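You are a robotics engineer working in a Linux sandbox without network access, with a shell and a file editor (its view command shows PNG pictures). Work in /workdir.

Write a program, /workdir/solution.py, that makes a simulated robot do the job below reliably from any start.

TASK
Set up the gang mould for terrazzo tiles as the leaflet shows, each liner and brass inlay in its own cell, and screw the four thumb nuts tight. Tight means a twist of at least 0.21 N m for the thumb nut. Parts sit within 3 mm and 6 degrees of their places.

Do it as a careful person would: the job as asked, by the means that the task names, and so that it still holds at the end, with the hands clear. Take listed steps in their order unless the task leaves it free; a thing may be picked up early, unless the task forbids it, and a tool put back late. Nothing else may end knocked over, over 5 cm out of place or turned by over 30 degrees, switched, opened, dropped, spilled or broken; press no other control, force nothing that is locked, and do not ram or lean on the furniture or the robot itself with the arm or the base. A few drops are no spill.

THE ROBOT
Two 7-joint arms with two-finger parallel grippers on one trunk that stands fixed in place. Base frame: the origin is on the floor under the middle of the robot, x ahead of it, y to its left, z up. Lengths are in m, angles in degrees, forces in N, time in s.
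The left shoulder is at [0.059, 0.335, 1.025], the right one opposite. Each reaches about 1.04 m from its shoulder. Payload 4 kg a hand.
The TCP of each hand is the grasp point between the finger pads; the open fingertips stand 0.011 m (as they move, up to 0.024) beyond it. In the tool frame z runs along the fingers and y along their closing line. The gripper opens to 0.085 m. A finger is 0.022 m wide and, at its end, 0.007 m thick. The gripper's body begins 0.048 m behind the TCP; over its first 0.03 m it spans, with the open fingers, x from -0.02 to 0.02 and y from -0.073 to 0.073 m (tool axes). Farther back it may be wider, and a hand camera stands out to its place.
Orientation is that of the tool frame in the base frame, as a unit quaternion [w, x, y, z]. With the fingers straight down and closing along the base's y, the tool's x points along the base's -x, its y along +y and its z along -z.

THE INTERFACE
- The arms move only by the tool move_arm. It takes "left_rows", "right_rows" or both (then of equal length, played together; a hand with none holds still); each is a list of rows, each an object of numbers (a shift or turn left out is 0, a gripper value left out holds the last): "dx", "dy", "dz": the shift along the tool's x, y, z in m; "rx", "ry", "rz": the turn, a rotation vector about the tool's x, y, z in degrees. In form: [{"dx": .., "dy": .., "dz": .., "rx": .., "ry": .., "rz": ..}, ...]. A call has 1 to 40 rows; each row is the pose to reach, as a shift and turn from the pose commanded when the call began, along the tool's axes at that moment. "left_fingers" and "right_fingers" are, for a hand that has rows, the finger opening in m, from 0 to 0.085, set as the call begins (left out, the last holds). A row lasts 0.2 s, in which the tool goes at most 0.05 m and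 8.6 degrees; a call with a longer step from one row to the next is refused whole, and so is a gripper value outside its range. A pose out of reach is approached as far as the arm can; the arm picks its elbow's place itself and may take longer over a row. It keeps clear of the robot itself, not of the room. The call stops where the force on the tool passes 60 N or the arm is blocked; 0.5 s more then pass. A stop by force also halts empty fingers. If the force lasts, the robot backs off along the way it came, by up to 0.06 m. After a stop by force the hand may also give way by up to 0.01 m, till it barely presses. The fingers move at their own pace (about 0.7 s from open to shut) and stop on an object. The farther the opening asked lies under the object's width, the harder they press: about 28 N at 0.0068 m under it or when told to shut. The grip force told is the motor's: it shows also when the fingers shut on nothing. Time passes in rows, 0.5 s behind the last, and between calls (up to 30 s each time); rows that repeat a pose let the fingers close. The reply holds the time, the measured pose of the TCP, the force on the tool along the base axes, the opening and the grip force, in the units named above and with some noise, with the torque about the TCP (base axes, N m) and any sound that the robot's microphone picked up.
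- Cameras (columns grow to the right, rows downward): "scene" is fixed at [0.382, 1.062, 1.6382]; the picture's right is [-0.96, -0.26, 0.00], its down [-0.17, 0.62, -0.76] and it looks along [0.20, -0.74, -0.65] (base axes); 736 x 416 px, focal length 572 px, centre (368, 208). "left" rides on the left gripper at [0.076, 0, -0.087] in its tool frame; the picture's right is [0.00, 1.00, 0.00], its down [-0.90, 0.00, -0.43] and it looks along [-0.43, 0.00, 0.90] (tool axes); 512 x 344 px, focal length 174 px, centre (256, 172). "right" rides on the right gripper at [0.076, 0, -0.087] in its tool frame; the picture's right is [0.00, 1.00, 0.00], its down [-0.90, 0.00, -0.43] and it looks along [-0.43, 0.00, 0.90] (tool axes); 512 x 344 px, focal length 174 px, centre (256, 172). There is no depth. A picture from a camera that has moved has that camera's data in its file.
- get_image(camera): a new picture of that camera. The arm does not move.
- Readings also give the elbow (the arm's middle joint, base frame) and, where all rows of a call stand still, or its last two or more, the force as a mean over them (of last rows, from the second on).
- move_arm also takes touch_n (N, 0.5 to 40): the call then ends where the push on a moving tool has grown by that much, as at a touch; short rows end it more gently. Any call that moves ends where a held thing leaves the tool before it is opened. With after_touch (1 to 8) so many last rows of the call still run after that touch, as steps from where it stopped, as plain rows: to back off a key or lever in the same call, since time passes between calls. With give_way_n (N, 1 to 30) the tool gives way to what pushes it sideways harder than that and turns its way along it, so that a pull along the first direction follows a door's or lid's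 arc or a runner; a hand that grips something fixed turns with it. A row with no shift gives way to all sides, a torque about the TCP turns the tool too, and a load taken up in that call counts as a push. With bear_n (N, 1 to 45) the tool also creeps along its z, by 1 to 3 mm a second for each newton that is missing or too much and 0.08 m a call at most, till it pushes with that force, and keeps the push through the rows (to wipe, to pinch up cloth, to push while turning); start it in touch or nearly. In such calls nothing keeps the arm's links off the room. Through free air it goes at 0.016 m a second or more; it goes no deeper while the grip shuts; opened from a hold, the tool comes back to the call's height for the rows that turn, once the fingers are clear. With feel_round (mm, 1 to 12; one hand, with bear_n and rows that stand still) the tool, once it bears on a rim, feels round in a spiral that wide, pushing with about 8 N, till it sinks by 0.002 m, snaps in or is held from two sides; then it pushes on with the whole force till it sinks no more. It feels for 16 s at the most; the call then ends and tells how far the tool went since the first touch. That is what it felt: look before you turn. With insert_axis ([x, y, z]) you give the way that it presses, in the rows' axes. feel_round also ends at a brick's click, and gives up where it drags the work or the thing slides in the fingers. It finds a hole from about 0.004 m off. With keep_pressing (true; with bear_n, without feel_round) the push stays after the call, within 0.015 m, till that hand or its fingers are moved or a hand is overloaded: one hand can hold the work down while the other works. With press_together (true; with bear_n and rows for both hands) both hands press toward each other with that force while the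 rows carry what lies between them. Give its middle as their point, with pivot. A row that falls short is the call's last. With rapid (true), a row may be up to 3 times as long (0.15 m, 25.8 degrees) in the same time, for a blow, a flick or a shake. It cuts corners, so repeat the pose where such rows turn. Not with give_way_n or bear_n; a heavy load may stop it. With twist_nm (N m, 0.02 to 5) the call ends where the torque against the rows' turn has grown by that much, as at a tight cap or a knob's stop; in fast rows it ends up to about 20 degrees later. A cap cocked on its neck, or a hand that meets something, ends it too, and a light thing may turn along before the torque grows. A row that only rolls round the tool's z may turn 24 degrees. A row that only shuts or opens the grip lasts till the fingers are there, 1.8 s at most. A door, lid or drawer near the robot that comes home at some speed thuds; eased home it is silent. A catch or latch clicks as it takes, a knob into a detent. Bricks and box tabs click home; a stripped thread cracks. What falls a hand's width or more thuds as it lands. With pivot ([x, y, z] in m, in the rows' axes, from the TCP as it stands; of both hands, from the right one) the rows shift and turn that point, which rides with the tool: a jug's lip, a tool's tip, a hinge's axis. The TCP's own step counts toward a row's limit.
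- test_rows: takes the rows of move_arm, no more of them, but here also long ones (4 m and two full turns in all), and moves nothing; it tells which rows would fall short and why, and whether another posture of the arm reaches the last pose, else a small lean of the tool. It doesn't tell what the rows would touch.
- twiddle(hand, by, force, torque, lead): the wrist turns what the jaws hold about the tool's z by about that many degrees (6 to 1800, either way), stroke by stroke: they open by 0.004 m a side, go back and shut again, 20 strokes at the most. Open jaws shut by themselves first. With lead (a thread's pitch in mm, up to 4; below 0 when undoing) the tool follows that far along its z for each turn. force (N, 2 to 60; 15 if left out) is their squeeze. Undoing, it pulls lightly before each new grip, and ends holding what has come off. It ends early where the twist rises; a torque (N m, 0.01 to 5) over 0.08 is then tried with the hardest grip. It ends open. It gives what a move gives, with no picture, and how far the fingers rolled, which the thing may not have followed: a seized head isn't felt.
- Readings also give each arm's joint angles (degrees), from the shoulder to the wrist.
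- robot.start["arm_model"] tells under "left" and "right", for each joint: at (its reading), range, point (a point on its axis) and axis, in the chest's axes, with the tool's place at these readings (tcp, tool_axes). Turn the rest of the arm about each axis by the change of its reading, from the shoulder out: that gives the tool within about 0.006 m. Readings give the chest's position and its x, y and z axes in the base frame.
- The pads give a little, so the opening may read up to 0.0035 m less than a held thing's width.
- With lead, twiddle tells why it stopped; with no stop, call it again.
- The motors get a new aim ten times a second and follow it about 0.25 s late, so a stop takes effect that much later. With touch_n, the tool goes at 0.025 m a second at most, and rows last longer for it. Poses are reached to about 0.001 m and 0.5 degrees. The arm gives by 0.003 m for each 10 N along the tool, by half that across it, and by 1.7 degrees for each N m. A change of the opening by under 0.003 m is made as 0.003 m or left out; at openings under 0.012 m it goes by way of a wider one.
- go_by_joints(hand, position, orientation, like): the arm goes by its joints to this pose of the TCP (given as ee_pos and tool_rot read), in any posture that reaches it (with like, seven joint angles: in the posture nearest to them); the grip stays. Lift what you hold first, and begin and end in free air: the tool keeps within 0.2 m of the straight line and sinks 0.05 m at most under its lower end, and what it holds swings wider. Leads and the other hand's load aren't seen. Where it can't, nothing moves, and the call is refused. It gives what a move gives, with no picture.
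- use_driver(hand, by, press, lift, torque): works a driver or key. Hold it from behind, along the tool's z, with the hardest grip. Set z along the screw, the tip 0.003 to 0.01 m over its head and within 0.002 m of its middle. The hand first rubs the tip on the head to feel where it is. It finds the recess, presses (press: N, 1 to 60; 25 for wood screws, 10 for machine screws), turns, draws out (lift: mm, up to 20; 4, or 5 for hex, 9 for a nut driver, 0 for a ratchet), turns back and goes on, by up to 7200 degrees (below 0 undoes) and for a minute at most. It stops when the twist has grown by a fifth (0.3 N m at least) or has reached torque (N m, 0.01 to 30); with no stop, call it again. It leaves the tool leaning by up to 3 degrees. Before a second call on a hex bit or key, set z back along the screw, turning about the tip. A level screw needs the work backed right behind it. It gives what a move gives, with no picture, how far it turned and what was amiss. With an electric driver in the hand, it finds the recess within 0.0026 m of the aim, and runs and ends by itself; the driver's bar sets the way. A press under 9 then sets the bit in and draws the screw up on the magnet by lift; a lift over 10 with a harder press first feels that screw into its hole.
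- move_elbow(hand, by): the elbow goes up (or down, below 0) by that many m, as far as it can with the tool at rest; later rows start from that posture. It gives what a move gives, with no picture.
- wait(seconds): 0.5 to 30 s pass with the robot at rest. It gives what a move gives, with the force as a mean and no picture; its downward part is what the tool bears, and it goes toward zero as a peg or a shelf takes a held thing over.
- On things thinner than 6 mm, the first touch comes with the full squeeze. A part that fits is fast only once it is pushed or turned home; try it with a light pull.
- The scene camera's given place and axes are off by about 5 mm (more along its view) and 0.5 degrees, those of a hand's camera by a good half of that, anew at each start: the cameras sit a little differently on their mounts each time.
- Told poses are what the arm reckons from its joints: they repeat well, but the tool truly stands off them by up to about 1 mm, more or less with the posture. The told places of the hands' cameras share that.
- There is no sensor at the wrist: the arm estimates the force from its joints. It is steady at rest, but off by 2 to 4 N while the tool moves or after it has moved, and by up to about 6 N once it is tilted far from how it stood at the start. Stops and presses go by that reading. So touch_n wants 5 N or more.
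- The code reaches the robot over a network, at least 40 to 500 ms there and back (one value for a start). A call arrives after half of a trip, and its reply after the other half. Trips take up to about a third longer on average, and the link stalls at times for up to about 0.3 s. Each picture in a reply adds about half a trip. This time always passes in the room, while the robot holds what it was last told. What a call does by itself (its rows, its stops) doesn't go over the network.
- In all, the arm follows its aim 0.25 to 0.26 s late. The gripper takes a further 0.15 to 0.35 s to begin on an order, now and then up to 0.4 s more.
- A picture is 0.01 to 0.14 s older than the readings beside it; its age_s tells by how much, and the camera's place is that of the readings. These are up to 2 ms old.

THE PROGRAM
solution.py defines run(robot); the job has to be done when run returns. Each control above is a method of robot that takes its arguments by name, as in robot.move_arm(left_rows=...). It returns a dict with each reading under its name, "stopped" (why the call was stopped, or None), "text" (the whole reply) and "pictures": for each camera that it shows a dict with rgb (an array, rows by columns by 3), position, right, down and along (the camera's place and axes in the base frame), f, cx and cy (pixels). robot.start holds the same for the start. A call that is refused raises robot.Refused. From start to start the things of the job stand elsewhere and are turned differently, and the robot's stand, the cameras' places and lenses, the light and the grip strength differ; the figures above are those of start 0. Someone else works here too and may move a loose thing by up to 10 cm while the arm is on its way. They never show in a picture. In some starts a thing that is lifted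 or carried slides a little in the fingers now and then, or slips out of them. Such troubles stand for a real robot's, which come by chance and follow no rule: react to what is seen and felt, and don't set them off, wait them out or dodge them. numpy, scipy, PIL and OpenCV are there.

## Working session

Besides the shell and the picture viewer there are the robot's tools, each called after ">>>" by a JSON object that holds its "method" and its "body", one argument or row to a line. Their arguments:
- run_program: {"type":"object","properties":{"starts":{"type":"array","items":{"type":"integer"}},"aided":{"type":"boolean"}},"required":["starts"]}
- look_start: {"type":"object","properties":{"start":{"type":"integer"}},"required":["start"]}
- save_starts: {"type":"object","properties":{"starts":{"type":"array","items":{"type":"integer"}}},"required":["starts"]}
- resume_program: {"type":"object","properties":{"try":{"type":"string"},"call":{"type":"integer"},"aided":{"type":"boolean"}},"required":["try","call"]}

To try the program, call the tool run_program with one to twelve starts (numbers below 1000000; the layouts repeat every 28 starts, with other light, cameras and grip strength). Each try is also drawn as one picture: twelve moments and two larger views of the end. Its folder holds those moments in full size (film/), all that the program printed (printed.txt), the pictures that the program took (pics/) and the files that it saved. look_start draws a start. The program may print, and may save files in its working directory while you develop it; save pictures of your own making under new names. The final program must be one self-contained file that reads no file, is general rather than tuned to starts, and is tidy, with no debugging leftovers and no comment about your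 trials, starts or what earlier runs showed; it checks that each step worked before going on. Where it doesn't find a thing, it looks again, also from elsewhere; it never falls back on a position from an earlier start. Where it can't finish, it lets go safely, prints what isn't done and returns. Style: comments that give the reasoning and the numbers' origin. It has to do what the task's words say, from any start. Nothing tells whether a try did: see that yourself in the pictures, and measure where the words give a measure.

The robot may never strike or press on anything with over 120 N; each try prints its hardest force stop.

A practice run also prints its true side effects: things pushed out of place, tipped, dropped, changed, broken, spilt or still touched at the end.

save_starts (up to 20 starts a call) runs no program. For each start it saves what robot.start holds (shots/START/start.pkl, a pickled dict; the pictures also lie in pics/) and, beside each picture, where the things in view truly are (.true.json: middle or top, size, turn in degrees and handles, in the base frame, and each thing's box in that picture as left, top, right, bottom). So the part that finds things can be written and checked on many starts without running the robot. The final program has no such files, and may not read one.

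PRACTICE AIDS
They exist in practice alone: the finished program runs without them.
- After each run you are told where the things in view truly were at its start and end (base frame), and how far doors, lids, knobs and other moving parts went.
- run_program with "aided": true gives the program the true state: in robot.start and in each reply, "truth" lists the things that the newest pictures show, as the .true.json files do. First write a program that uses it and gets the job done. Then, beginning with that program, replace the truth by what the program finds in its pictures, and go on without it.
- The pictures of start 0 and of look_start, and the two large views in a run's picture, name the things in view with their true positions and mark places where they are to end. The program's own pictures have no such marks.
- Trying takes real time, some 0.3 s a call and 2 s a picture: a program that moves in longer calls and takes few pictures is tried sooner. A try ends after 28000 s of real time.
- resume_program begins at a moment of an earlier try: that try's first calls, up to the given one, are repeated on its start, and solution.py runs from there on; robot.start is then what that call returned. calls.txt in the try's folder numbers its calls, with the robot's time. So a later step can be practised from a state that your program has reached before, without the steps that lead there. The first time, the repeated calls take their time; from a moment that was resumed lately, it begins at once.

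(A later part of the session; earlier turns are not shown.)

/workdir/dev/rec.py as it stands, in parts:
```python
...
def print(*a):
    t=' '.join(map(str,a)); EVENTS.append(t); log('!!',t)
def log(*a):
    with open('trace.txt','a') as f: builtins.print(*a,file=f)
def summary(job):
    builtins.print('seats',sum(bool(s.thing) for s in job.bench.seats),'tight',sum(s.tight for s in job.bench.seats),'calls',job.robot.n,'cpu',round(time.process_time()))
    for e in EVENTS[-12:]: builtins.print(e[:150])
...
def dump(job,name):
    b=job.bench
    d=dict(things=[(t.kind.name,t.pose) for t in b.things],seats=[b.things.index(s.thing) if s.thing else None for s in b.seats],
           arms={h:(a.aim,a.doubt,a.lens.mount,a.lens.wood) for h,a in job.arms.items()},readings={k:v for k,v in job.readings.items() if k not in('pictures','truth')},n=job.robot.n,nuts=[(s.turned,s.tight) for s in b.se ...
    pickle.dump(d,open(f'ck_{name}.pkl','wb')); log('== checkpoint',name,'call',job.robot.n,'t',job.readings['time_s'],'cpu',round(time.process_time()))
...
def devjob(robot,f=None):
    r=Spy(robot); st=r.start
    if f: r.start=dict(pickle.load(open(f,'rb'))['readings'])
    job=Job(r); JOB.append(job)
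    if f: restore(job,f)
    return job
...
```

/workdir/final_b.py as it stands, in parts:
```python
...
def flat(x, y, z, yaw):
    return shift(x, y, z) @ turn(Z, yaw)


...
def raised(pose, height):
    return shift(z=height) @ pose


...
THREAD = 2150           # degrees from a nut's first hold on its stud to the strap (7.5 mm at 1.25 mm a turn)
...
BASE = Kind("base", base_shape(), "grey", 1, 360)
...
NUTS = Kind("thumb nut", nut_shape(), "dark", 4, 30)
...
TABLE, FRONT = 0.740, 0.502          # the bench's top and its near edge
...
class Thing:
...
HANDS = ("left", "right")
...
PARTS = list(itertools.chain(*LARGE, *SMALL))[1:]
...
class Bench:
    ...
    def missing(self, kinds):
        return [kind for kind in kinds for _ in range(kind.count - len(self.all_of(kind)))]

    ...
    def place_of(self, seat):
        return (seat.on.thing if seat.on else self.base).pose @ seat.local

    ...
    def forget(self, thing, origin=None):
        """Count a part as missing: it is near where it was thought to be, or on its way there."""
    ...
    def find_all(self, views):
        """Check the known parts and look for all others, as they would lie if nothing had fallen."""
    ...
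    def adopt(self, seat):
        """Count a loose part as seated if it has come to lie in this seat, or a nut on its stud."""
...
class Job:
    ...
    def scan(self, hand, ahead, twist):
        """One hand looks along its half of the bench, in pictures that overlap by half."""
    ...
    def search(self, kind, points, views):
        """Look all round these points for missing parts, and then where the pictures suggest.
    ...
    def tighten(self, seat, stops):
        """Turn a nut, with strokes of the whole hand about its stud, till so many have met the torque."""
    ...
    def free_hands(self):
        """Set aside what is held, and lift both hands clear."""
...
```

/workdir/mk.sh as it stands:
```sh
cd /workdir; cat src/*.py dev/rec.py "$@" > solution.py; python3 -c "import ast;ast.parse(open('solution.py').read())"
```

View /workdir/v/b.png

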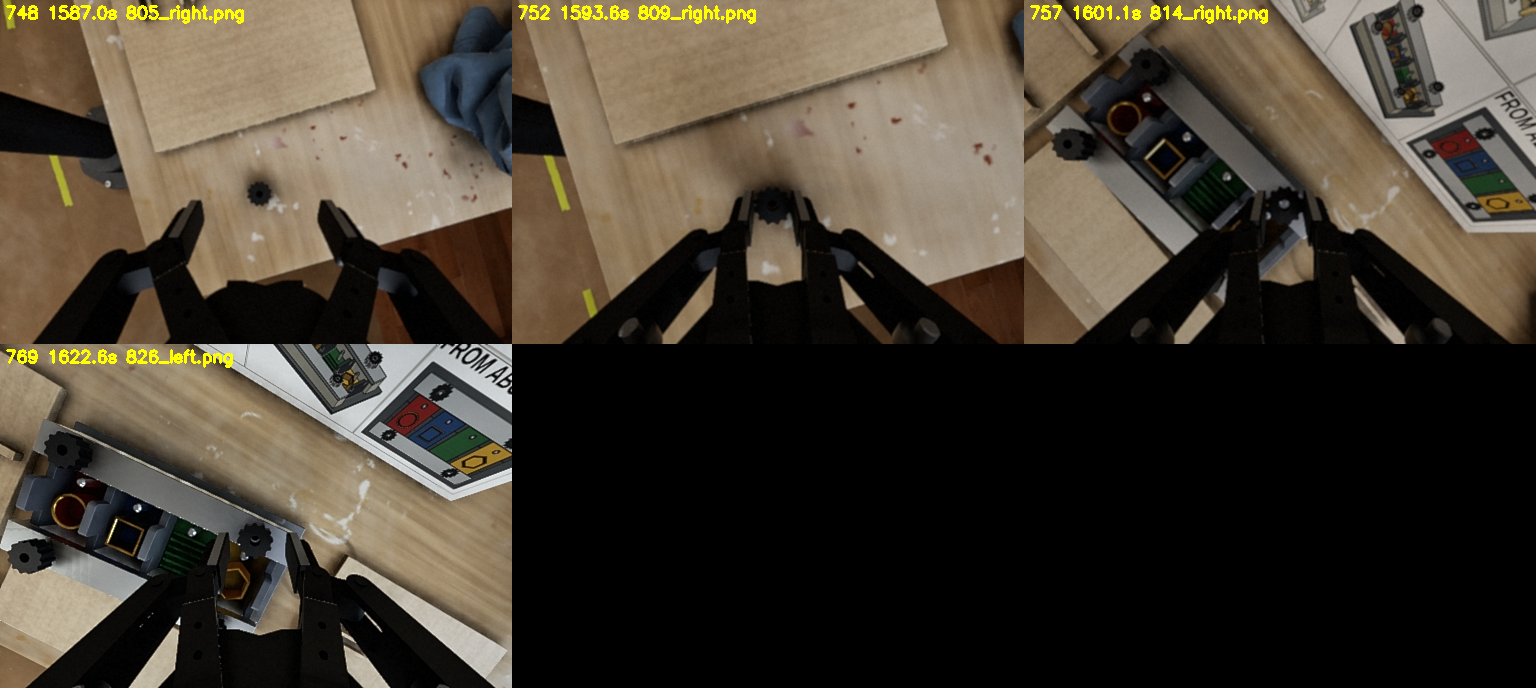

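View /workdir/v/a.png

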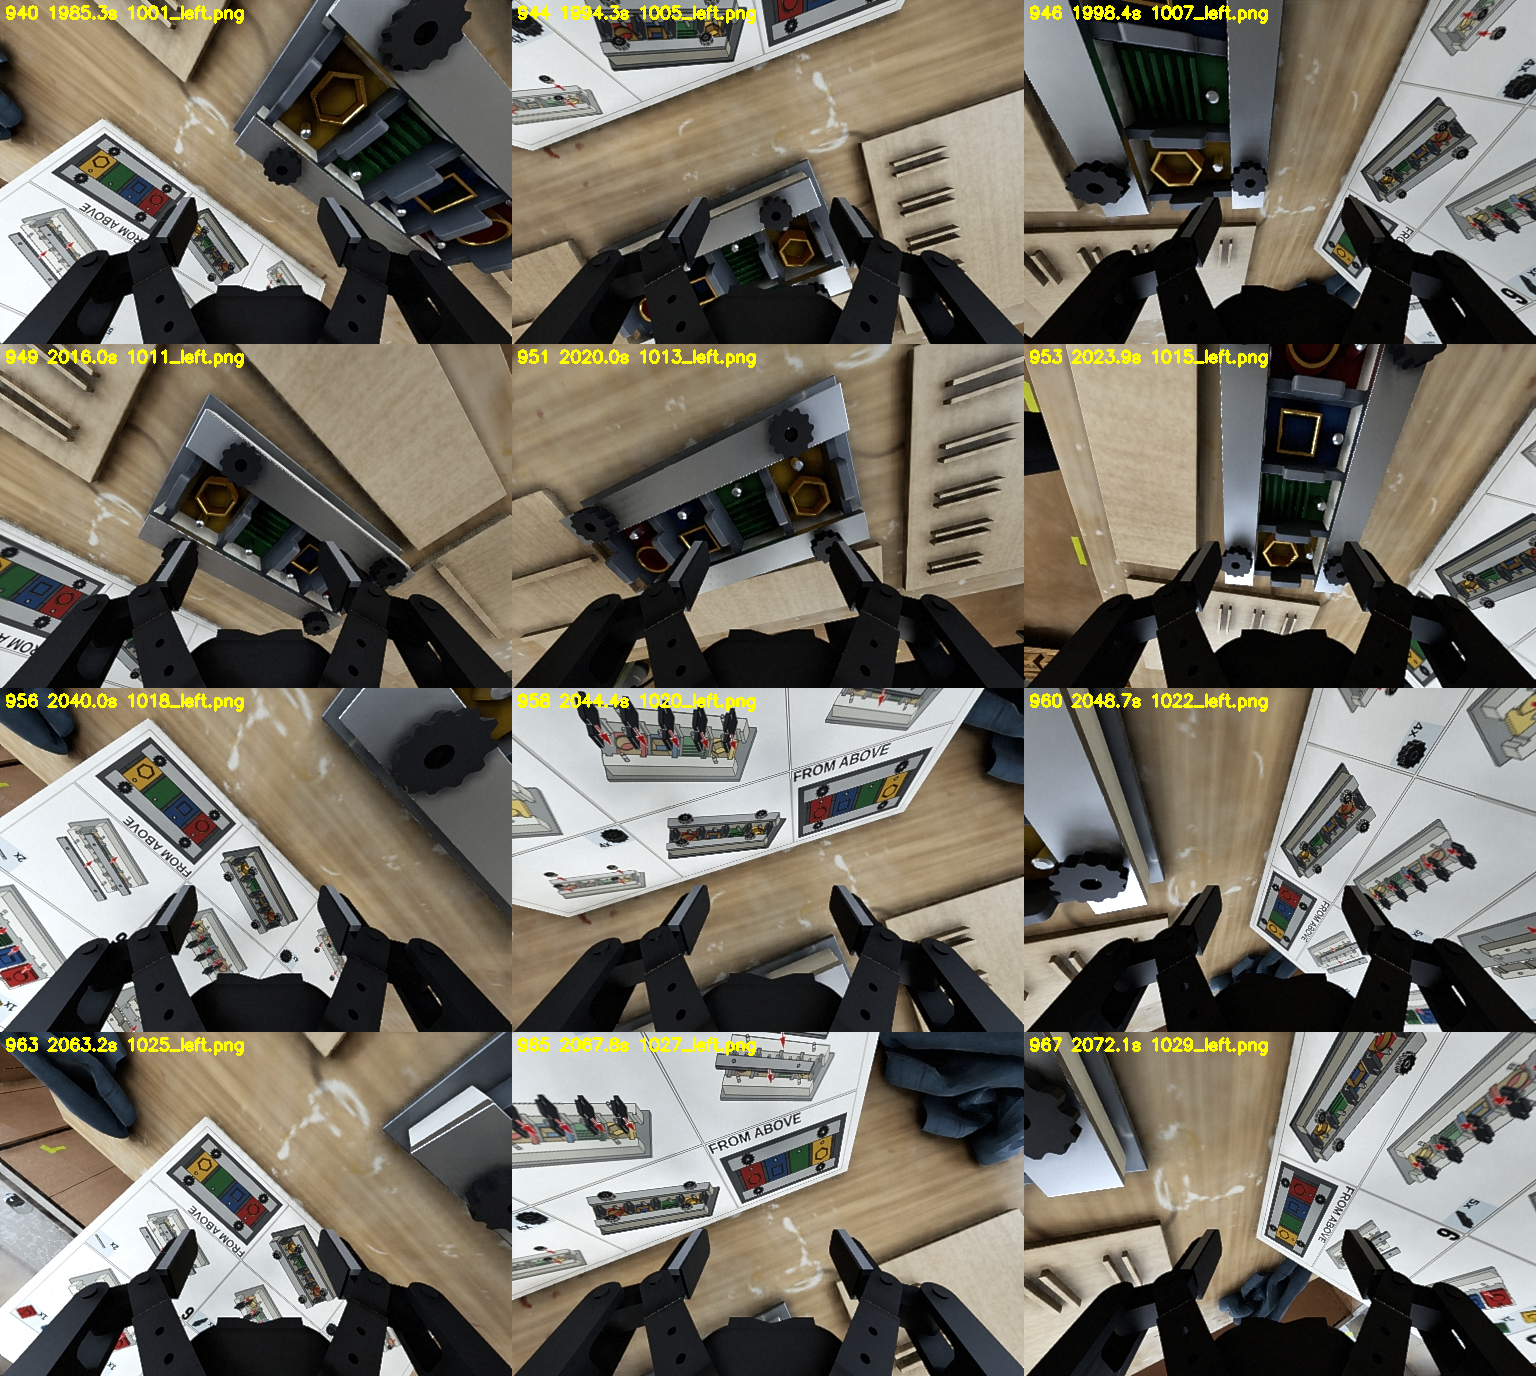

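```bash
cd /workdir && cat src/60_bench.py src/55_seats.py; grep -n "def plan_strokes" -A38 src/50_plan.py
```

```text
# ---------------------------------------------------------------------------
# What lies on the bench
# ---------------------------------------------------------------------------

# Kinds of one colour and size are looked for together, and the large ones first.
LARGE = [[BASE], [SIDES], [STRAPS], *([kind] for kind in LINERS.values()), [DIVIDERS]]
SMALL = [list(INLAYS.values()), [NUTS]]
PARTS = list(itertools.chain(*LARGE, *SMALL))[1:]


class Trouble(Exception):
    """A step did not go as it should."""


@functools.lru_cache(2)
def mould_with(seats):
    """The base and the parts in these seats as one body."""
    shape = Shape().join(BASE.shape, np.eye(4))
    for seat in seats:
        shape.join(seat.kind.shape, seat.on.local @ seat.local if seat.on else seat.local)
    return Kind("mould", shape, BASE.colour, 1, 360)


class Bench:
    """The things that have been found, and the leaflet's seats."""

    def __init__(self):
        self.things, self.steps = [], leaflet()
        self.seats = [seat for step in self.steps for seat in step]
        self.trails = {}     # by colour: where missing parts were last known to be
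        self.searched = []   # kinds and points that have been examined since a part was last handled
        self.misses = []     # tool poses at which a grip has failed
        self.begun = False   # once parts have been handled, they may have fallen

    def all_of(self, *kinds):
        return [thing for thing in self.things if thing.kind in kinds]

    def missing(self, kinds):
        return [kind for kind in kinds for _ in range(kind.count - len(self.all_of(kind)))]

    def loose(self, *kinds):
        return [thing for thing in self.all_of(*kinds) if all(seat.thing is not thing for seat in self.seats)]

    @property
    def parts(self):
        return [thing for thing in self.things if thing.kind.colour != "wood"]

    @property
    def base(self):
        return self.all_of(BASE)[0]

    @property
    def area(self):
        """Where to look for parts. The bench ends 0.6 m beside the base; the floor has their colours too."""
        area = BENCH.copy()
        for base in self.all_of(BASE):
            area[:, 1] = area[:, 1].clip(base.pose[1, 3] - 0.58, base.pose[1, 3] + 0.58)
        return area

    def place_of(self, seat):
        return (seat.on.thing if seat.on else self.base).pose @ seat.local

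    def room(self, without=None):
        return Room([thing for thing in self.things if thing is not without], self.misses)

    def around(self, pose, *without, reach=0.1):
        """The parts that may hide one at this pose from a camera."""
        return [(thing.kind.shape, thing.pose) for thing in self.parts if thing not in without
                and np.linalg.norm(thing.middle - pose[:3, 3]) < reach + thing.kind.size[0] / 2]

    def urgency(self, thing):
        """A part that lies on the mould is to be taken first, and one that lies under another last."""
        on_mould = (np.abs(apply(inv(self.base.pose), thing.middle)) < BASE.size / 2)[:2].all()
        covered = self.room(thing).gaps(apply(raised(thing.pose, 0.01), thing.kind.skin)).min() < -3 * MM
        return int(on_mould) - int(covered)

    def forget(self, thing, origin=None):
        """Count a part as missing: it is near where it was thought to be, or on its way there."""
        way = np.linspace(thing.middle if origin is None else origin[:3, 3], thing.middle, 20)
        self.trails.setdefault(thing.kind.colour, []).extend(way)
        self.things.remove(thing)
        for seat in self.seats:
            if seat.thing is thing:
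                seat.thing, seat.turned = None, 0.0

    def find(self, kinds, views):
        """Look in the pictures for the parts of these kinds that are not yet known."""
        missing, finds = self.missing(kinds), []
        if missing:
            room = self.room() if self.all_of(TRAY) else None   # of no use without the boards
            taken = [(thing.kind, thing.pose) for thing in self.parts]
            trail = self.trails.get(missing[0].colour) if self.begun else None
            for guess in guesses(missing[0], views, self.area, len(missing) + 4, taken, trail):
                finds += [(*identify(kind, guess, views, self.around(guess), room), kind)
                          for kind in dict.fromkeys(missing)]
        self.accept(finds, FOUND, False)

    def accept(self, finds, least, examined):
        """Take the best finds above a merit for true, unless they are known parts over again."""
        for score, pose, kind in sorted(finds, key=lambda find: -find[0]):
            if score > least and self.missing([kind]):
                if (Room(self.parts).gaps(apply(pose, kind.body) + 2 * MM * Z) < 0).mean() < 0.15:
                    self.things.append(Thing(kind, pose, examined or upright(pose) and not self.begun))
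                    note("found", kind.name, pose)

    def find_boards(self, views):
        """Each board is looked for under what it carries at the start."""
        for board, kinds in ((RACK, [STRAPS, SIDES]), (LINER_TRAY, LINERS.values()), (TRAY, [DIVIDERS])):
            load = np.array([thing.middle for thing in self.all_of(*kinds)])
            if len(load) and self.missing([board]):
                beside = [point for base in self.all_of(BASE) for point in apply(base.pose, BASE.corners[:8:2])]
                self.things.append(Thing(board, find_board(board, load, beside, views)))
                self.things += [Thing(CRADLE, thing.pose) for thing in self.all_of(*kinds) if board is TRAY]

    def find_all(self, views):
        """Check the known parts and look for all others, as they would lie if nothing had fallen."""
        built = any(seat.thing for seat in self.seats)
        if built:
            self.refit_mould(views, widely=True)
        for thing in self.loose(*PARTS, *[BASE] * (not built)):
            kind, near = thing.kind, best_views(thing.kind, thing.pose, views, 1)
            others, room, score = self.around(thing.pose, thing), self.room(thing), 0.0
            if near:
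                score, thing.pose = follow_up(kind, thing.pose, near[0], others, room)
            if score < CLEARLY:
                note("gone", kind.name, score)
                self.forget(thing)
        for group in LARGE:
            self.find(group, views)
        self.find_boards(views)
        for group in SMALL:
            self.find(group, views)

    def strays(self, kind, views):
        """New points at which a missing part may lie: where its colour shows, and where it was last."""
        def new(point):
            return all(other is not kind or np.linalg.norm(point[:2] - old[:2]) > 0.025
                       for other, old in self.searched)

        last = self.trails.get(kind.colour, [])
        trail = last if last and self.begun else last + [thing.middle for thing in self.all_of(TRAY, BASE)]
        # A part that falls mostly comes to rest within a hand's breadth; the search widens as it goes on.
        reach = max(0.1, 0.02 * sum(other is kind for other, _ in self.searched))
        if views:
            evidence = [Evidence(view, kind.colour, self.things) for view in views]
            yield from itertools.islice(filter(new, traces(kind, evidence, self.area, trail, reach)), 3)
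            yield from filter(new, last[-1:])

    def examine(self, kind, point, views):
        """Merit, pose and kind of the missing part that best fits pictures from all round a point."""
        if np.linalg.norm(point - self.base.middle) < 0.2 and kind is not BASE:
            self.refit_mould(views)
        evidence, room = [Evidence(view, kind.colour, self.things) for view in views], self.room()
        reach = kind.size.max() / 4 + 0.02
        self.searched.append((kind, point))
        point = next(traces(kind, evidence, np.array([point[:2] - reach, point[:2] + reach]), [point]), point)
        others, finds = self.around(shift(*point)), []
        for rival in dict.fromkeys(self.missing(kind.rivals)):
            score, pose = locate(rival, point, evidence, others, room)
            guess = flat(*apply(pose, rival.middle)[:2], BOARD, yaw_of(pose))
            finds += [(score, pose, rival), (*identify(rival, guess, views, others, room), rival)]
            for seat in self.seats:
                if seat.kind is rival and not seat.thing and (not seat.on or seat.on.thing):
                    place = raised(self.place_of(seat), seat.rest * (rival is NUTS))
                    if np.linalg.norm(place[:3, 3] - point) < reach:
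                        fit = fit_shape(rival.shape, place, views, spread(1, 1, 0.5, 0.3, 0.3, 2), others)
                        finds.append((HABIT * merit(rival, fit, views, others), fit.pose, rival))
        note("examined", kind.name, *[find[0] for find in finds], best(finds)[1])
        score, pose, kind = best(finds)
        # The folds of the cloth at the back can pass for a grey part.
        return score * (0.7 if pose[0, 3] > 0.885 else 1.0), room.lay(kind, pose), kind

    def confirm(self, thing, view):
        """Take a close look at a loose part; False if it is, or lies, other than was thought."""
        kind, was = thing.kind, thing.pose
        others, room = self.around(was, thing), self.room(thing)
        finds = [(*follow_up(kind, was, view, others, room), kind)]
        finds += [(*identify(rival, was, [view], others, room), rival) for rival in kind.rivals
                  if not askew(was) and (self.loose(rival) or self.missing([rival]))]
        note("confirm", kind.name, *[find[0] for find in finds], inv(was) @ best(finds)[1])
        score, pose, seen = best(finds)
        if score < FOUND:
            raise Trouble(f"the {kind.name} is not where it was")
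        for other in self.loose(seen) if seen is not kind else ():
            other.kind = kind
        thing.kind, thing.pose = seen, min(alike(seen, pose), key=lambda pose: apart(was, pose)[1])
        thing.sure = upright(pose) == upright(was)
        return seen is kind and max(apart(was, thing.pose) / np.array([4 * MM, 6])) < 1

    def move_mould(self, pose):
        """Give the base a new pose; what has been built on it goes along."""
        change, self.base.pose = pose @ inv(self.base.pose), pose
        for seat in self.seats:
            if seat.thing:
                seat.thing.pose = change @ seat.thing.pose

    def refit_mould(self, views, widely=False):
        """Fit the base with all that is built on it, but for the nuts, whose teeth may stand anyhow."""
        seats = tuple(seat for seat in self.seats if seat.thing and seat.kind is not NUTS)
        mould, was = mould_with(seats), self.base.pose
        others = self.around(was, self.base, *[seat.thing for seat in seats], reach=0.2)
        views, starts = best_views(mould, was, views, 3), [was]
        if widely:
            turned = [was @ turn(Z, yaw) for yaw in np.arange(-24, 25, 1.5)]
            starts += sweep(mould, turned, lattice(X, Y, (105, 105), 3), views, others)[:3]
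        starts = [was] + [sweep(mould, [start], lattice(X, Y), views, others)[0] for start in starts]
        fits = [fit_shape(mould.shape, start, views, spread(3, 3, 0.1, 0.03, 0.03, 2), others)
                for start in starts]
        support, fit = best([(fit.support * (HABIT if fit is fits[0] else 1), fit) for fit in fits])
        note("mould", *[fit.support for fit in fits], round(fit.length), inv(was) @ fit.pose)
        if support < 0.22:   # under half of what a true fit has
            raise Trouble("the mould is not where it was")
        self.move_mould(flat(*fit.pose[:2, 3], TABLE, yaw_of(fit.pose)))

    def adopt(self, seat):
        """Count a loose part as seated if it has come to lie in this seat, or a nut on its stud."""
        for thing in self.loose(seat.kind):
            rise = np.clip(thing.pose[2, 3] - self.place_of(seat)[2, 3], 0, seat.rest * (seat.kind is NUTS))
            for pose in alike(seat.kind, raised(self.place_of(seat), rise)):
                distance, angle = apart(pose, thing.pose)
                if distance < 3 * MM and (angle < 8 or seat.kind is NUTS and not askew(thing.pose)):
                    seat.thing, thing.pose = thing, pose
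                    seat.turned = THREAD * (1 - rise / seat.rest) if seat.kind is NUTS else 0.0
        return seat.thing

    def seated(self, seat, views, play):
        """Fit the part in a seat within the given play; gives its merit and its offset."""
        thing, others = seat.thing, self.around(seat.thing.pose, seat.thing)
        fit = fit_shape(thing.kind.shape, thing.pose, views, play, others)
        score = merit(thing.kind, fit, views, others)
        note("seated", seat.name, score, fit.support, round(fit.length), inv(thing.pose) @ fit.pose)
        return score, inv(thing.pose) @ fit.pose


# ---------------------------------------------------------------------------
# The leaflet: where each part goes, in the order of its steps
# ---------------------------------------------------------------------------

class Seat:
    """A place in the mould.

    `entry` is how far above it a part first meets what guides it, and `rest` how far above
    it the hand may have to leave the part.
    """

    def __init__(self, name, kind, x, y, z, yaw, entry, rest=0.0, on=None):
        self.name, self.kind, self.on = name, kind, on
        self.local, self.entry, self.rest = flat(x * MM, y * MM, z * MM, yaw), entry * MM, rest * MM
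        self.thing = None   # the part that sits here
        self.turned, self.tight = 0.0, False   # of a nut: degrees so far, and whether it has met the torque

    @property
    def done(self):
        return self.tight if self.kind is NUTS else self.thing is not None


def leaflet():
    """The seats, step by step, in the base's frame (an inlay's in its liner's)."""
    lines = {"pin side": STUDS[-1][1], "plain side": STUDS[0][1]}
    liners = {colour: Seat(colour + " liner", LINERS[colour], cell * PITCH, 0, PLATE, 0, PIN_TOP - PLATE)
              for colour, cell in CELLS.items()}
    return [
        [Seat("slotted side, " + name, SIDES, 0, y, PLATE, 180 * (y > 0), STUD_TOP - PLATE)
         for name, y in lines.items()],
        # Green has no boss to hold it by, so it comes first, while it has no neighbours.
        [liners[colour] for colour in ("green", "red", "blue", "yellow")],
        [Seat(kind.name, kind, 0, BOSS_Y, LINER, 0, BOSS - LINER, on=liners[colour])
         for colour, kind in INLAYS.items()],
        [Seat(f"divider {slot + 3}", DIVIDERS, slot * PITCH, 0, PLATE, 90, SIDE) for slot in range(-2, 3)],
        # A strap is so thin that the fingertips may land on the side before it does.
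        [Seat("strap, " + name, STRAPS, 0, y, PLATE + SIDE, 0, STUD_TOP - PLATE - SIDE, 2.2)
         for name, y in lines.items()],
        # A nut sinks by 1.7 mm over the stud's tapered end; from there on it has to be turned.
        [Seat(f"thumb nut {i + 1}", NUTS, x, y, TOP, 0, STUD_TOP - TOP, STUD_TOP - TOP - 1.7)
         for i, (x, y) in enumerate(STUDS)],
    ]


def working_place(base, room):
    """Where to slide the base so that the hands reach its far side best.

    It stays within 43 mm and 12 degrees of where it was, and 4 mm off other things.
    """
    rim = np.array([(*point, 0) for point in np.linspace(
        rectangle(*BASE.size[:2]), np.roll(rectangle(*BASE.size[:2]), 1, 0), 30).reshape(-1, 2)])
    rim = np.r_[rim + 5 * MM * Z, rim + PLATE * MM * Z]
    moves = [step for step in itertools.product(range(-42, 1, 2), range(-40, 41, 8), range(-12, 13, 2))
             if np.hypot(*step[:2]) < 43]
    poses = np.array([[shift(x * MM * share, y * MM * share) @ base @ turn(Z, yaw * share)
                       for share in (0.5, 1)] for x, y, yaw in moves])
    points = np.einsum("nsij,pj->nspi", poses[..., :3, :3], rim) + poses[..., None, :3, 3]
    least = min(4 * MM, room.gaps(apply(base, rim)).min())
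    poses = poses[room.gaps(points).min((1, 2)) >= least, 1]
    far = np.sign(base[0, 1])
    seats = poses @ flat(0, far * STUDS[-1][1] * MM, PLATE * MM, 0)
    site = Site(grasps_of(SIDES, False), seats, room, 0.05)
    cost = np.minimum((site.costs + site.grasps.costs).min((0, 2)), 100 + 1000 * seats[:, 0, 3])
    way = np.array([apart(base, pose) for pose in poses])
    return poses[(cost + (way[:, 0] / 0.08) ** 2 + (way[:, 1] / 20) ** 2).argmin()]
339:def plan_strokes(place, room):
340-    """How to turn a nut: hand, tool pose (in the nut's frame) as a stroke begins, and its angle.
341-
342-    A stroke takes in whole teeth. The far nuts need a lean toward the shoulder, which turns
343-    away with the stroke, so their strokes are shorter.
344-    """
345-    step, strokes = 10, (120, 90, 60, 30)
346-    site = Site(grasps_of(NUTS, False), [place @ turn(Z, -angle) for angle in range(0, 360, step)], room)
347-    for _ in range(300):
348-        worst = np.maximum.accumulate([np.roll(site.costs, -i, 1) for i in range(strokes[0] // step + 1)])
349-        total = np.array([worst[angle // step] + 300 / angle for angle in strokes]) + 3 * site.grasps.costs
350-        stroke, hand, first, grasp = cheapest(total)
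351-        if not np.isfinite(total.min()):
352-            break
353-        poses = (first + np.arange(strokes[stroke] // step + 1)) % len(site.poses)
354-        if all([site.settled(pose, grasp) for pose in poses]):
355-            if passable(HANDS[hand], [site.tool(pose, grasp) for pose in poses]):
356-                return HANDS[hand], inv(place) @ site.tool(first, grasp), strokes[stroke]
357-            site.costs[hand, first, grasp] = np.inf
358-    return None
```

```bash
cd /workdir && cat src/40_arms.py; ls runs/045_start167; python3 - <<'E'
import cv2,numpy as np
o=[]
for f,(x,y) in [('826_left',(255,195)),('1001_left',(282,170)),('1005_left',(263,215)),('1007_left',(225,182)),('1018_left',(435,70)),('1022_left',(70,195))]:
    im=cv2.imread(f'/workdir/runs/045_start167/pics/{f}.png'); im=cv2.copyMakeBorder(im,80,80,80,80,0)
    c=im[y:y+160,x:x+160]; c=(255*(c/255.)**0.6).astype('uint8'); o.append(cv2.resize(c,None,fx=3,fy=3,interpolation=cv2.INTER_CUBIC))
cv2.imwrite('/workdir/v/a.png',np.vstack([np.hstack(o[:3]),np.hstack(o[3:])]))
E
```

```text
# ---------------------------------------------------------------------------
# The arms
# ---------------------------------------------------------------------------

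HANDS = ("left", "right")
SIGN = {"left": 1, "right": -1}          # the right arm is the left one's mirror image
DOWN = turn(Y, 180)                      # fingers down, camera toward the robot
UPPER_ARM, FOREARM, WRIST = 0.4208, 0.3143, 0.3095   # lengths, from the arm model
REACH = 0.731                            # shoulder to wrist, with the elbow still bent by 12 degrees
OPEN = 0.085


def shoulder(hand):
    return np.array([0.06, 0.33 * SIGN[hand], 1.025])


def posture(hand, tools):
    """For tool poses (one or many): shoulder-to-wrist distance and joint angles, elbow up."""
    mirror = np.array([1, SIGN[hand], 1])
    axes = tools[..., :3, :3] * mirror * mirror[:, None]
    way = (tools[..., :3, 3] - WRIST * tools[..., :3, 2] - shoulder(hand)) * mirror
    stretch = np.linalg.norm(way, axis=-1)
    span = np.clip(stretch, 0.2, UPPER_ARM + FOREARM - 1e-4)
    heading = np.arctan2(way[..., 1], way[..., 0])
    lift = np.arccos(way[..., 2] / stretch) - np.arccos(
        (UPPER_ARM ** 2 + span ** 2 - FOREARM ** 2) / (2 * UPPER_ARM * span))
    bend = np.arccos((span ** 2 - UPPER_ARM ** 2 - FOREARM ** 2) / (2 * UPPER_ARM * FOREARM))
    forearm = Rotation.from_euler("ZY", np.stack([heading, lift + bend], -1).reshape(-1, 2))
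    wrist = np.swapaxes(forearm.as_matrix().reshape(axes.shape), -1, -2) @ axes
    joints = [-heading, lift, 0 * lift, bend, np.arctan2(wrist[..., 1, 2], wrist[..., 0, 2]),
              np.arccos(np.clip(wrist[..., 2, 2], -1, 1)), np.arctan2(-wrist[..., 2, 1], wrist[..., 2, 0])]
    return stretch, np.stack(joints, -1) / DEG


def tool_pose(position, twist, lean=np.zeros(3)):
    """Fingers down, leant by a rotation vector and then twisted about the vertical (degrees)."""
    return shift(*position) @ turn(Z, twist) @ turn(lean, 1) @ DOWN


def twist_and_lean(tool):
    twist = yaw_of(tool @ DOWN)
    return twist, to_step(turn(Z, -twist) @ tool @ DOWN)[3:] / DEG


def within_reach(hand, tool):
    """The tool pose, drawn level toward the shoulder as far as its reach demands."""
    way = tool[:3, 3] - WRIST * tool[:3, 2] - shoulder(hand)
    level = np.linalg.norm(way[:2])
    excess = level - np.sqrt(max(REACH ** 2 - way[2] ** 2, 0.01))
    return shift(*(-way[:2] / level * excess)) @ tool if excess > 0 else tool


def path(hand, start, goal, pace=0.04, swing=8.0):
    """Poses from start to goal, at most `pace` m and `swing` degrees apart."""
    (twist, lean), (last_twist, last_lean) = twist_and_lean(start), twist_and_lean(goal)
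    # The last joint cannot go round, so the twist goes the way that this joint has to.
    change = posture(hand, goal)[1] - posture(hand, start)[1]
    wanted = -SIGN[hand] * (change[6] + change[0] + 0.5 * change[4])
    twisting = wanted + wrap(last_twist - twist - wanted)
    if max(apart(start, goal) / np.array([0.1, 15])) < 1:
        twisting = wrap(twisting)
    way, leaning = goal[:3, 3] - start[:3, 3], last_lean - lean
    angle = np.hypot(np.linalg.norm(leaning), twisting)
    for count in itertools.count(int(max(np.linalg.norm(way) / pace, angle / swing)) + 1):
        poses = [within_reach(hand, tool_pose(
            start[:3, 3] + share * way, twist + share * twisting, lean + share * leaning))
            for share in np.arange(1, count + 1) / count]
        steps = np.array([apart(a, b) for a, b in zip([start] + poses, poses)])
        if (steps.max(0) < (0.049, 8.5)).all() or count > 150:   # a row's limits
            return poses


def passable(hand, poses, spare=4):
    """Whether the wrist can follow these poses: off its stops and never straight, with degrees to spare."""
    wrist = posture(hand, np.array(poses))[1][:, 4:]
    return ((np.abs(wrist) + spare < (154, 117, 172)).all() and wrist[:, 1].min() - spare > 8
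            and (np.abs(np.diff(wrist, axis=0)) < 35).all())


def abreast(poses, point):
    """The pose on the way through the poses that is nearest to a point."""
    way = [a @ from_step(share * to_step(inv(a) @ b))
           for a, b in zip(poses, poses[1:]) for share in np.linspace(0, 1, 21)]
    return min(way, key=lambda pose: np.linalg.norm(pose[:3, 3] - point))


class Arm:
    """One arm with its gripper and camera."""

    STICK = spread(0.3, 0.3, 0.3, 0.12, 0.12, 0.12)   # how far the tool comes to rest off its aim

    def __init__(self, robot, hand, readings):
        self.robot, self.hand, self.readings = robot, hand, readings
        self.lens, self.home = Lens(), self.pose
        self.resync()

    @property
    def pose(self):
        w, x, y, z = self.readings[self.hand + "_tool_rot"]
        pose = shift(*self.readings[self.hand + "_ee_pos"])
        pose[:3, :3] = Rotation.from_quat([x, y, z, w]).as_matrix()
        return pose

    @property
    def joints(self):
        return np.array(self.readings[self.hand + "_joint angles"])

    @property
    def opening(self):
        return self.readings[self.hand + "_gripper_width"]

    @property
    def force(self):
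        mean = self.readings.get(self.hand + "_mean force")
        return np.array(mean or self.readings[self.hand + "_force"])

    def record(self, reply):
        for hand in HANDS:
            self.readings.pop(hand + "_mean force", None)
        self.readings.update(reply)
        return reply["stopped"]

    def resync(self, aim=None):
        """Rows count from the commanded pose; where a call has lost track of it, take a guess."""
        self.aim, self.doubt = self.pose if aim is None else aim, np.diag((3 * self.STICK) ** 2)

    def follow(self, goal):
        """Keep track of the commanded pose over a free move, with a Kalman filter.

        Rows are relative, so a slight error of the aim's turn grows into a shift on a
        long move; and a single reading is off by as much as the joints stick.
        """
        back = inv(goal) @ self.aim
        carry = np.kron(np.eye(2), back[:3, :3])
        carry[:3, 3:] = np.cross(back[:3, 3], back[:3, :3].T).T
        doubt = carry @ self.doubt @ carry.T + np.diag((0.3 * self.STICK) ** 2)
        gain = doubt @ np.linalg.inv(doubt + np.diag(self.STICK ** 2))
        self.aim = goal @ from_step(gain @ to_step(inv(goal) @ self.pose))
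        self.doubt = doubt - gain @ doubt
        if self.is_off(goal):
            self.resync()

    def is_off(self, goal):
        return max(apart(goal, self.pose) / np.array([3 * MM, 2])) > 1

    def rows(self, poses):
        steps = [to_step(inv(self.aim) @ pose) / (1, 1, 1, DEG, DEG, DEG) for pose in poses]
        return [dict(zip(("dx", "dy", "dz", "rx", "ry", "rz"), map(float, step))) for step in steps]

    def play(self, poses, fingers=None, free=True, **options):
        """Go through the poses, one a row; returns why the arm stopped early, if it did."""
        if fingers is not None:
            options[self.hand + "_fingers"] = float(np.clip(fingers, 0.0, OPEN))
        while poses:
            # A call has 40 rows at most, and a row's rotation must stay under half a turn.
            count = next((i for i, pose in enumerate(poses[:40])
                          if apart(self.aim, pose)[1] > 170), min(len(poses), 40))
            batch, poses = poses[:count], poses[count:]
            options[self.hand + "_rows"] = self.rows(batch)
            stopped = self.record(self.robot.move_arm(**options))
            if stopped and "touch_n" in options:   # the command stays on the way, abreast of the tool
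                self.resync(abreast([self.aim] + batch, self.pose[:3, 3]))
            elif stopped or "bear_n" in options:
                self.resync()
            elif "out of reach" in self.readings["text"] and self.is_off(batch[-1]):
                self.resync()
                stopped = "the arm fell short"
            elif free and not poses:
                self.follow(batch[-1])
            else:
                self.aim = batch[-1]
            if stopped:
                return stopped
        return None

    def move(self, *goals, pace=0.04, **options):
        poses = []
        for goal in goals:
            poses += path(self.hand, poses[-1] if poses else self.aim, goal, pace)
        return self.play(poses + poses[-1:], **options)

    def press(self, *goals, pace, force):
        """A move that may end in contact; tells whether the push grew to this force."""
        return self.move(*goals, pace=pace, touch_n=force, free=False) and self.readings["stopped"]

    def swing(self, goal):
        """Go by the joints into the elbow-up posture, which leaves the wrist the most play."""
        goal = within_reach(self.hand, goal)
        x, y, z, w = Rotation.from_matrix(goal[:3, :3]).as_quat()
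        try:
            self.record(self.robot.go_by_joints(
                hand=self.hand, position=goal[:3, 3].tolist(), orientation=[w, x, y, z],
                like=posture(self.hand, goal)[1].tolist()))
        except self.robot.Refused:
            return False
        self.resync()
        return True

    def look(self):
        picture = self.robot.get_image(camera=self.hand)["pictures"][self.hand]
        return View(picture, self.lens, self.opening)
calls.txt
film
film.png
pics
printed.txt
solution.py
```

View /workdir/v/a.png

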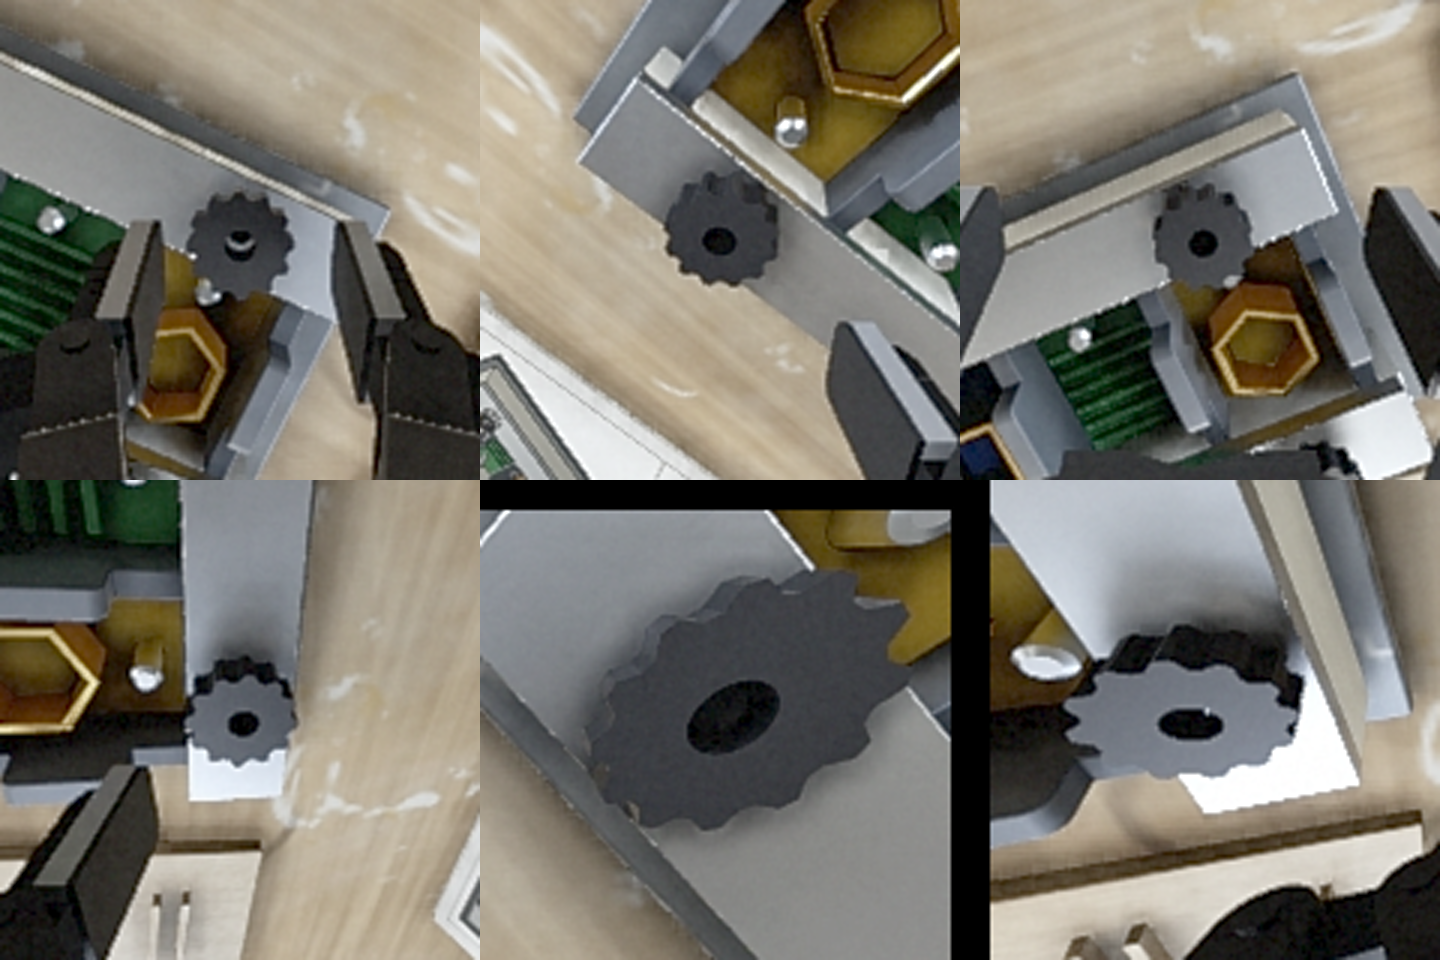

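```bash
cd /workdir && grep -n "class Thing" -A16 src/*.py | head -30; grep -n "def fit_mount" -A30 src/*.py | cut -d- -f3- | head -50; cat > dev/n167.py <<'E'
def rebuilt(robot,x,y,yaw,n):
    job=devjob(robot); b=job.bench; job.robot.n=n
    for hand in HANDS: job.scan(hand,0.67,90)
    b.things=[Thing(BASE,flat(x,y,TABLE,yaw))]; b.begun=True
    for s in b.seats:
        s.thing=Thing(s.kind,b.place_of(s)); b.things.append(s.thing)
        if s.kind is NUTS: s.tight,s.turned=True,THREAD
    return job
def run(robot):
    job=rebuilt(robot,0.740,0.153,-85,765); b=job.bench
    s=b.seats[-1]; s.tight,s.turned=False,0.0; s.thing.pose=raised(s.thing.pose,s.rest)
    dump(job,'n4')
    try: job.tighten(s,3)
    except Trouble as e: print(e)
    dump(job,'n5')
    if s.thing: b.forget(s.thing)
    s.tight=False
    job.free_hands()
    views=[view for hand in HANDS for view in job.scan(hand,0.67,90)]
    b.find_all(views); log('missing',[k.name for k in b.missing(PARTS)])
    if b.missing([NUTS]): job.search(NUTS,[b.place_of(s)[:3,3]+0.01*Z],[])
    print('adopt',b.adopt(s))
    summary(job)
E
bash mk.sh dev/n167.py
```

```text
src/25_kinds.py:54:class Thing:
src/25_kinds.py-55-    def __init__(self, kind, pose, sure=True):
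src/25_kinds.py-56-        self.kind, self.pose = kind, pose
src/25_kinds.py-57-        self.sure = sure   # False while it takes a look from all sides to tell how it lies
src/25_kinds.py-58-
src/25_kinds.py-59-    @property
src/25_kinds.py-60-    def middle(self):
src/25_kinds.py-61-        return apply(self.pose, self.kind.middle)
src/25_kinds.py-62-
src/25_kinds.py-63-
src/25_kinds.py-64-class Room:
src/25_kinds.py-65-    """Everything that a hand could run into."""
src/25_kinds.py-66-
src/25_kinds.py-67-    # Behind the parts stand the leaflet, which leans back, and a cloth: hands keep out.
src/25_kinds.py-68-    BACK = Shape().lump([(x + lean, y, z) for x in (915, 1400) for y in (-900, 900)
src/25_kinds.py-69-                         for lean, z in ((0, 785), (100, 1100))])
src/25_kinds.py-70-
src/30_vision.py:259:def fit_mount(views):
    """Find the camera's true place on its mount from where it sees the open finger pads."""
    lens, prior = views[0].lens, spread(1.6, 1.6, 3, 0.2, 0.2, 0.2) ** -2.0   # its usual error
    # The pads have parallel edges a few pixels apart, so all likely shifts are tried first.
    steps = np.arange(-7, 7.1, 0.7) * MM
    offsets, score = np.array(list(itertools.product(steps, steps, 1.5 * steps[::2]))), 0.0
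    for view in views:
        samples = pad_edges(view.opening)
        points = apply(view.tool, samples[:, :3]) - (offsets @ view.told[:3, :3].T)[:, None]
        score += view.ridge_at(view.project(points), view.lay(samples, view.tool)[1]).mean(1)
    lens.mount = shift(*offsets[score.argmax()])
    for reach in (2, 1.5, 1.5):
        matches = [Matches(view, pad_edges(view.opening), view.tool, reach) for view in views]
        for scale in np.array([0.6, 0.45, 0.3, 0.3]) * reach:
            normal, pull = np.diag(prior), -prior * to_step(lens.mount)
            for match in matches:
                points, miss, weight = match.errors(match.view.tool, scale)
                rate = -lever(points, match.gradient(points), match.view.camera)
                weight = weight / max(PIXEL_NOISE, scale) ** 2
                normal = normal + rate.T @ (rate * weight[:, None])
                pull = pull - rate.T @ (miss * weight)
            lens.mount = lens.mount @ from_step(np.linalg.solve(normal, pull))
```

>>> {"method": "resume_program", "body": {
  "try": "045_start167",
  "call": 765
}}

```text
start 167: the program ran to its end; ended at 1928 s after 169 calls; force stops 0; side effects: none; picture: runs/046_start167/film.png
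truly, at the start (base frame, m): gang mould base middle [0.752, 0.145, 0.767], turned -84.0 degrees; slotted side middle [0.685, 0.364, 0.771], turned 0.0 degrees; clamp strap middle [0.685, 0.536, 0.761], turned 0.0 degrees; slotted side middle [0.685, 0.421, 0.771], turned 0.0 degrees; clamp strap middle [0.685, 0.479, 0.761], turned 0.0 degrees; divider middle [0.585, -0.095, 0.77], turned -90.0 degrees; divider middle [0.635, -0.095, 0.77], turned -90.0 degrees; divider middle [0.685, -0.095, 0.77], turned -90.0 degrees; divider middle [0.735, -0.095, 0.77], turned -90.0 degrees; divider middle [0.785, -0.095, 0.77], turned -90.0 degrees; round inlay middle [0.765, -0.184, 0.758], turned -90.0 degrees; red liner middle [0.614, 0.107, 0.756], turned 176.0 degrees; square inlay middle [0.537, -0.111, 0.756], turned 90.0 degrees; blue liner middle [0.59, 0.262, 0.756], turned -90.0 degrees; green liner middle [0.59, 0.028, 0.755], turned -90.0 degrees; hexagon inlay middle [0.846, -0.206, 0.749], turned 147.0 degrees
truly, at the end (base frame, m): gang mould base middle [0.74, 0.153, 0.767], turned -85.0 degrees; slotted side middle [0.79, 0.158, 0.765], turned 95.0 degrees; clamp strap middle [0.79, 0.158, 0.783], turned -85.0 degrees; slotted side middle [0.69, 0.148, 0.765], turned -85.0 degrees; clamp strap middle [0.69, 0.15, 0.783], turned -85.0 degrees; divider middle [0.727, 0.269, 0.772], turned -174.0 degrees; divider middle [0.734, 0.211, 0.772], turned -174.0 degrees; divider middle [0.74, 0.154, 0.772], turned -174.0 degrees; divider middle [0.745, 0.096, 0.772], turned -175.0 degrees; divider middle [0.751, 0.038, 0.772], turned -174.0 degrees; round inlay middle [0.724, 0.239, 0.769], turned -40.0 degrees; red liner middle [0.732, 0.24, 0.758], turned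 -85.0 degrees; square inlay middle [0.729, 0.182, 0.769], turned 95.0 degrees; blue liner middle [0.737, 0.183, 0.758], turned -85.0 degrees; green liner middle [0.742, 0.125, 0.757], turned -84.0 degrees; hexagon inlay middle [0.74, 0.066, 0.769], turned 155.0 degrees
seats 19 tight 3 calls 934 cpu 20
adopt None
```

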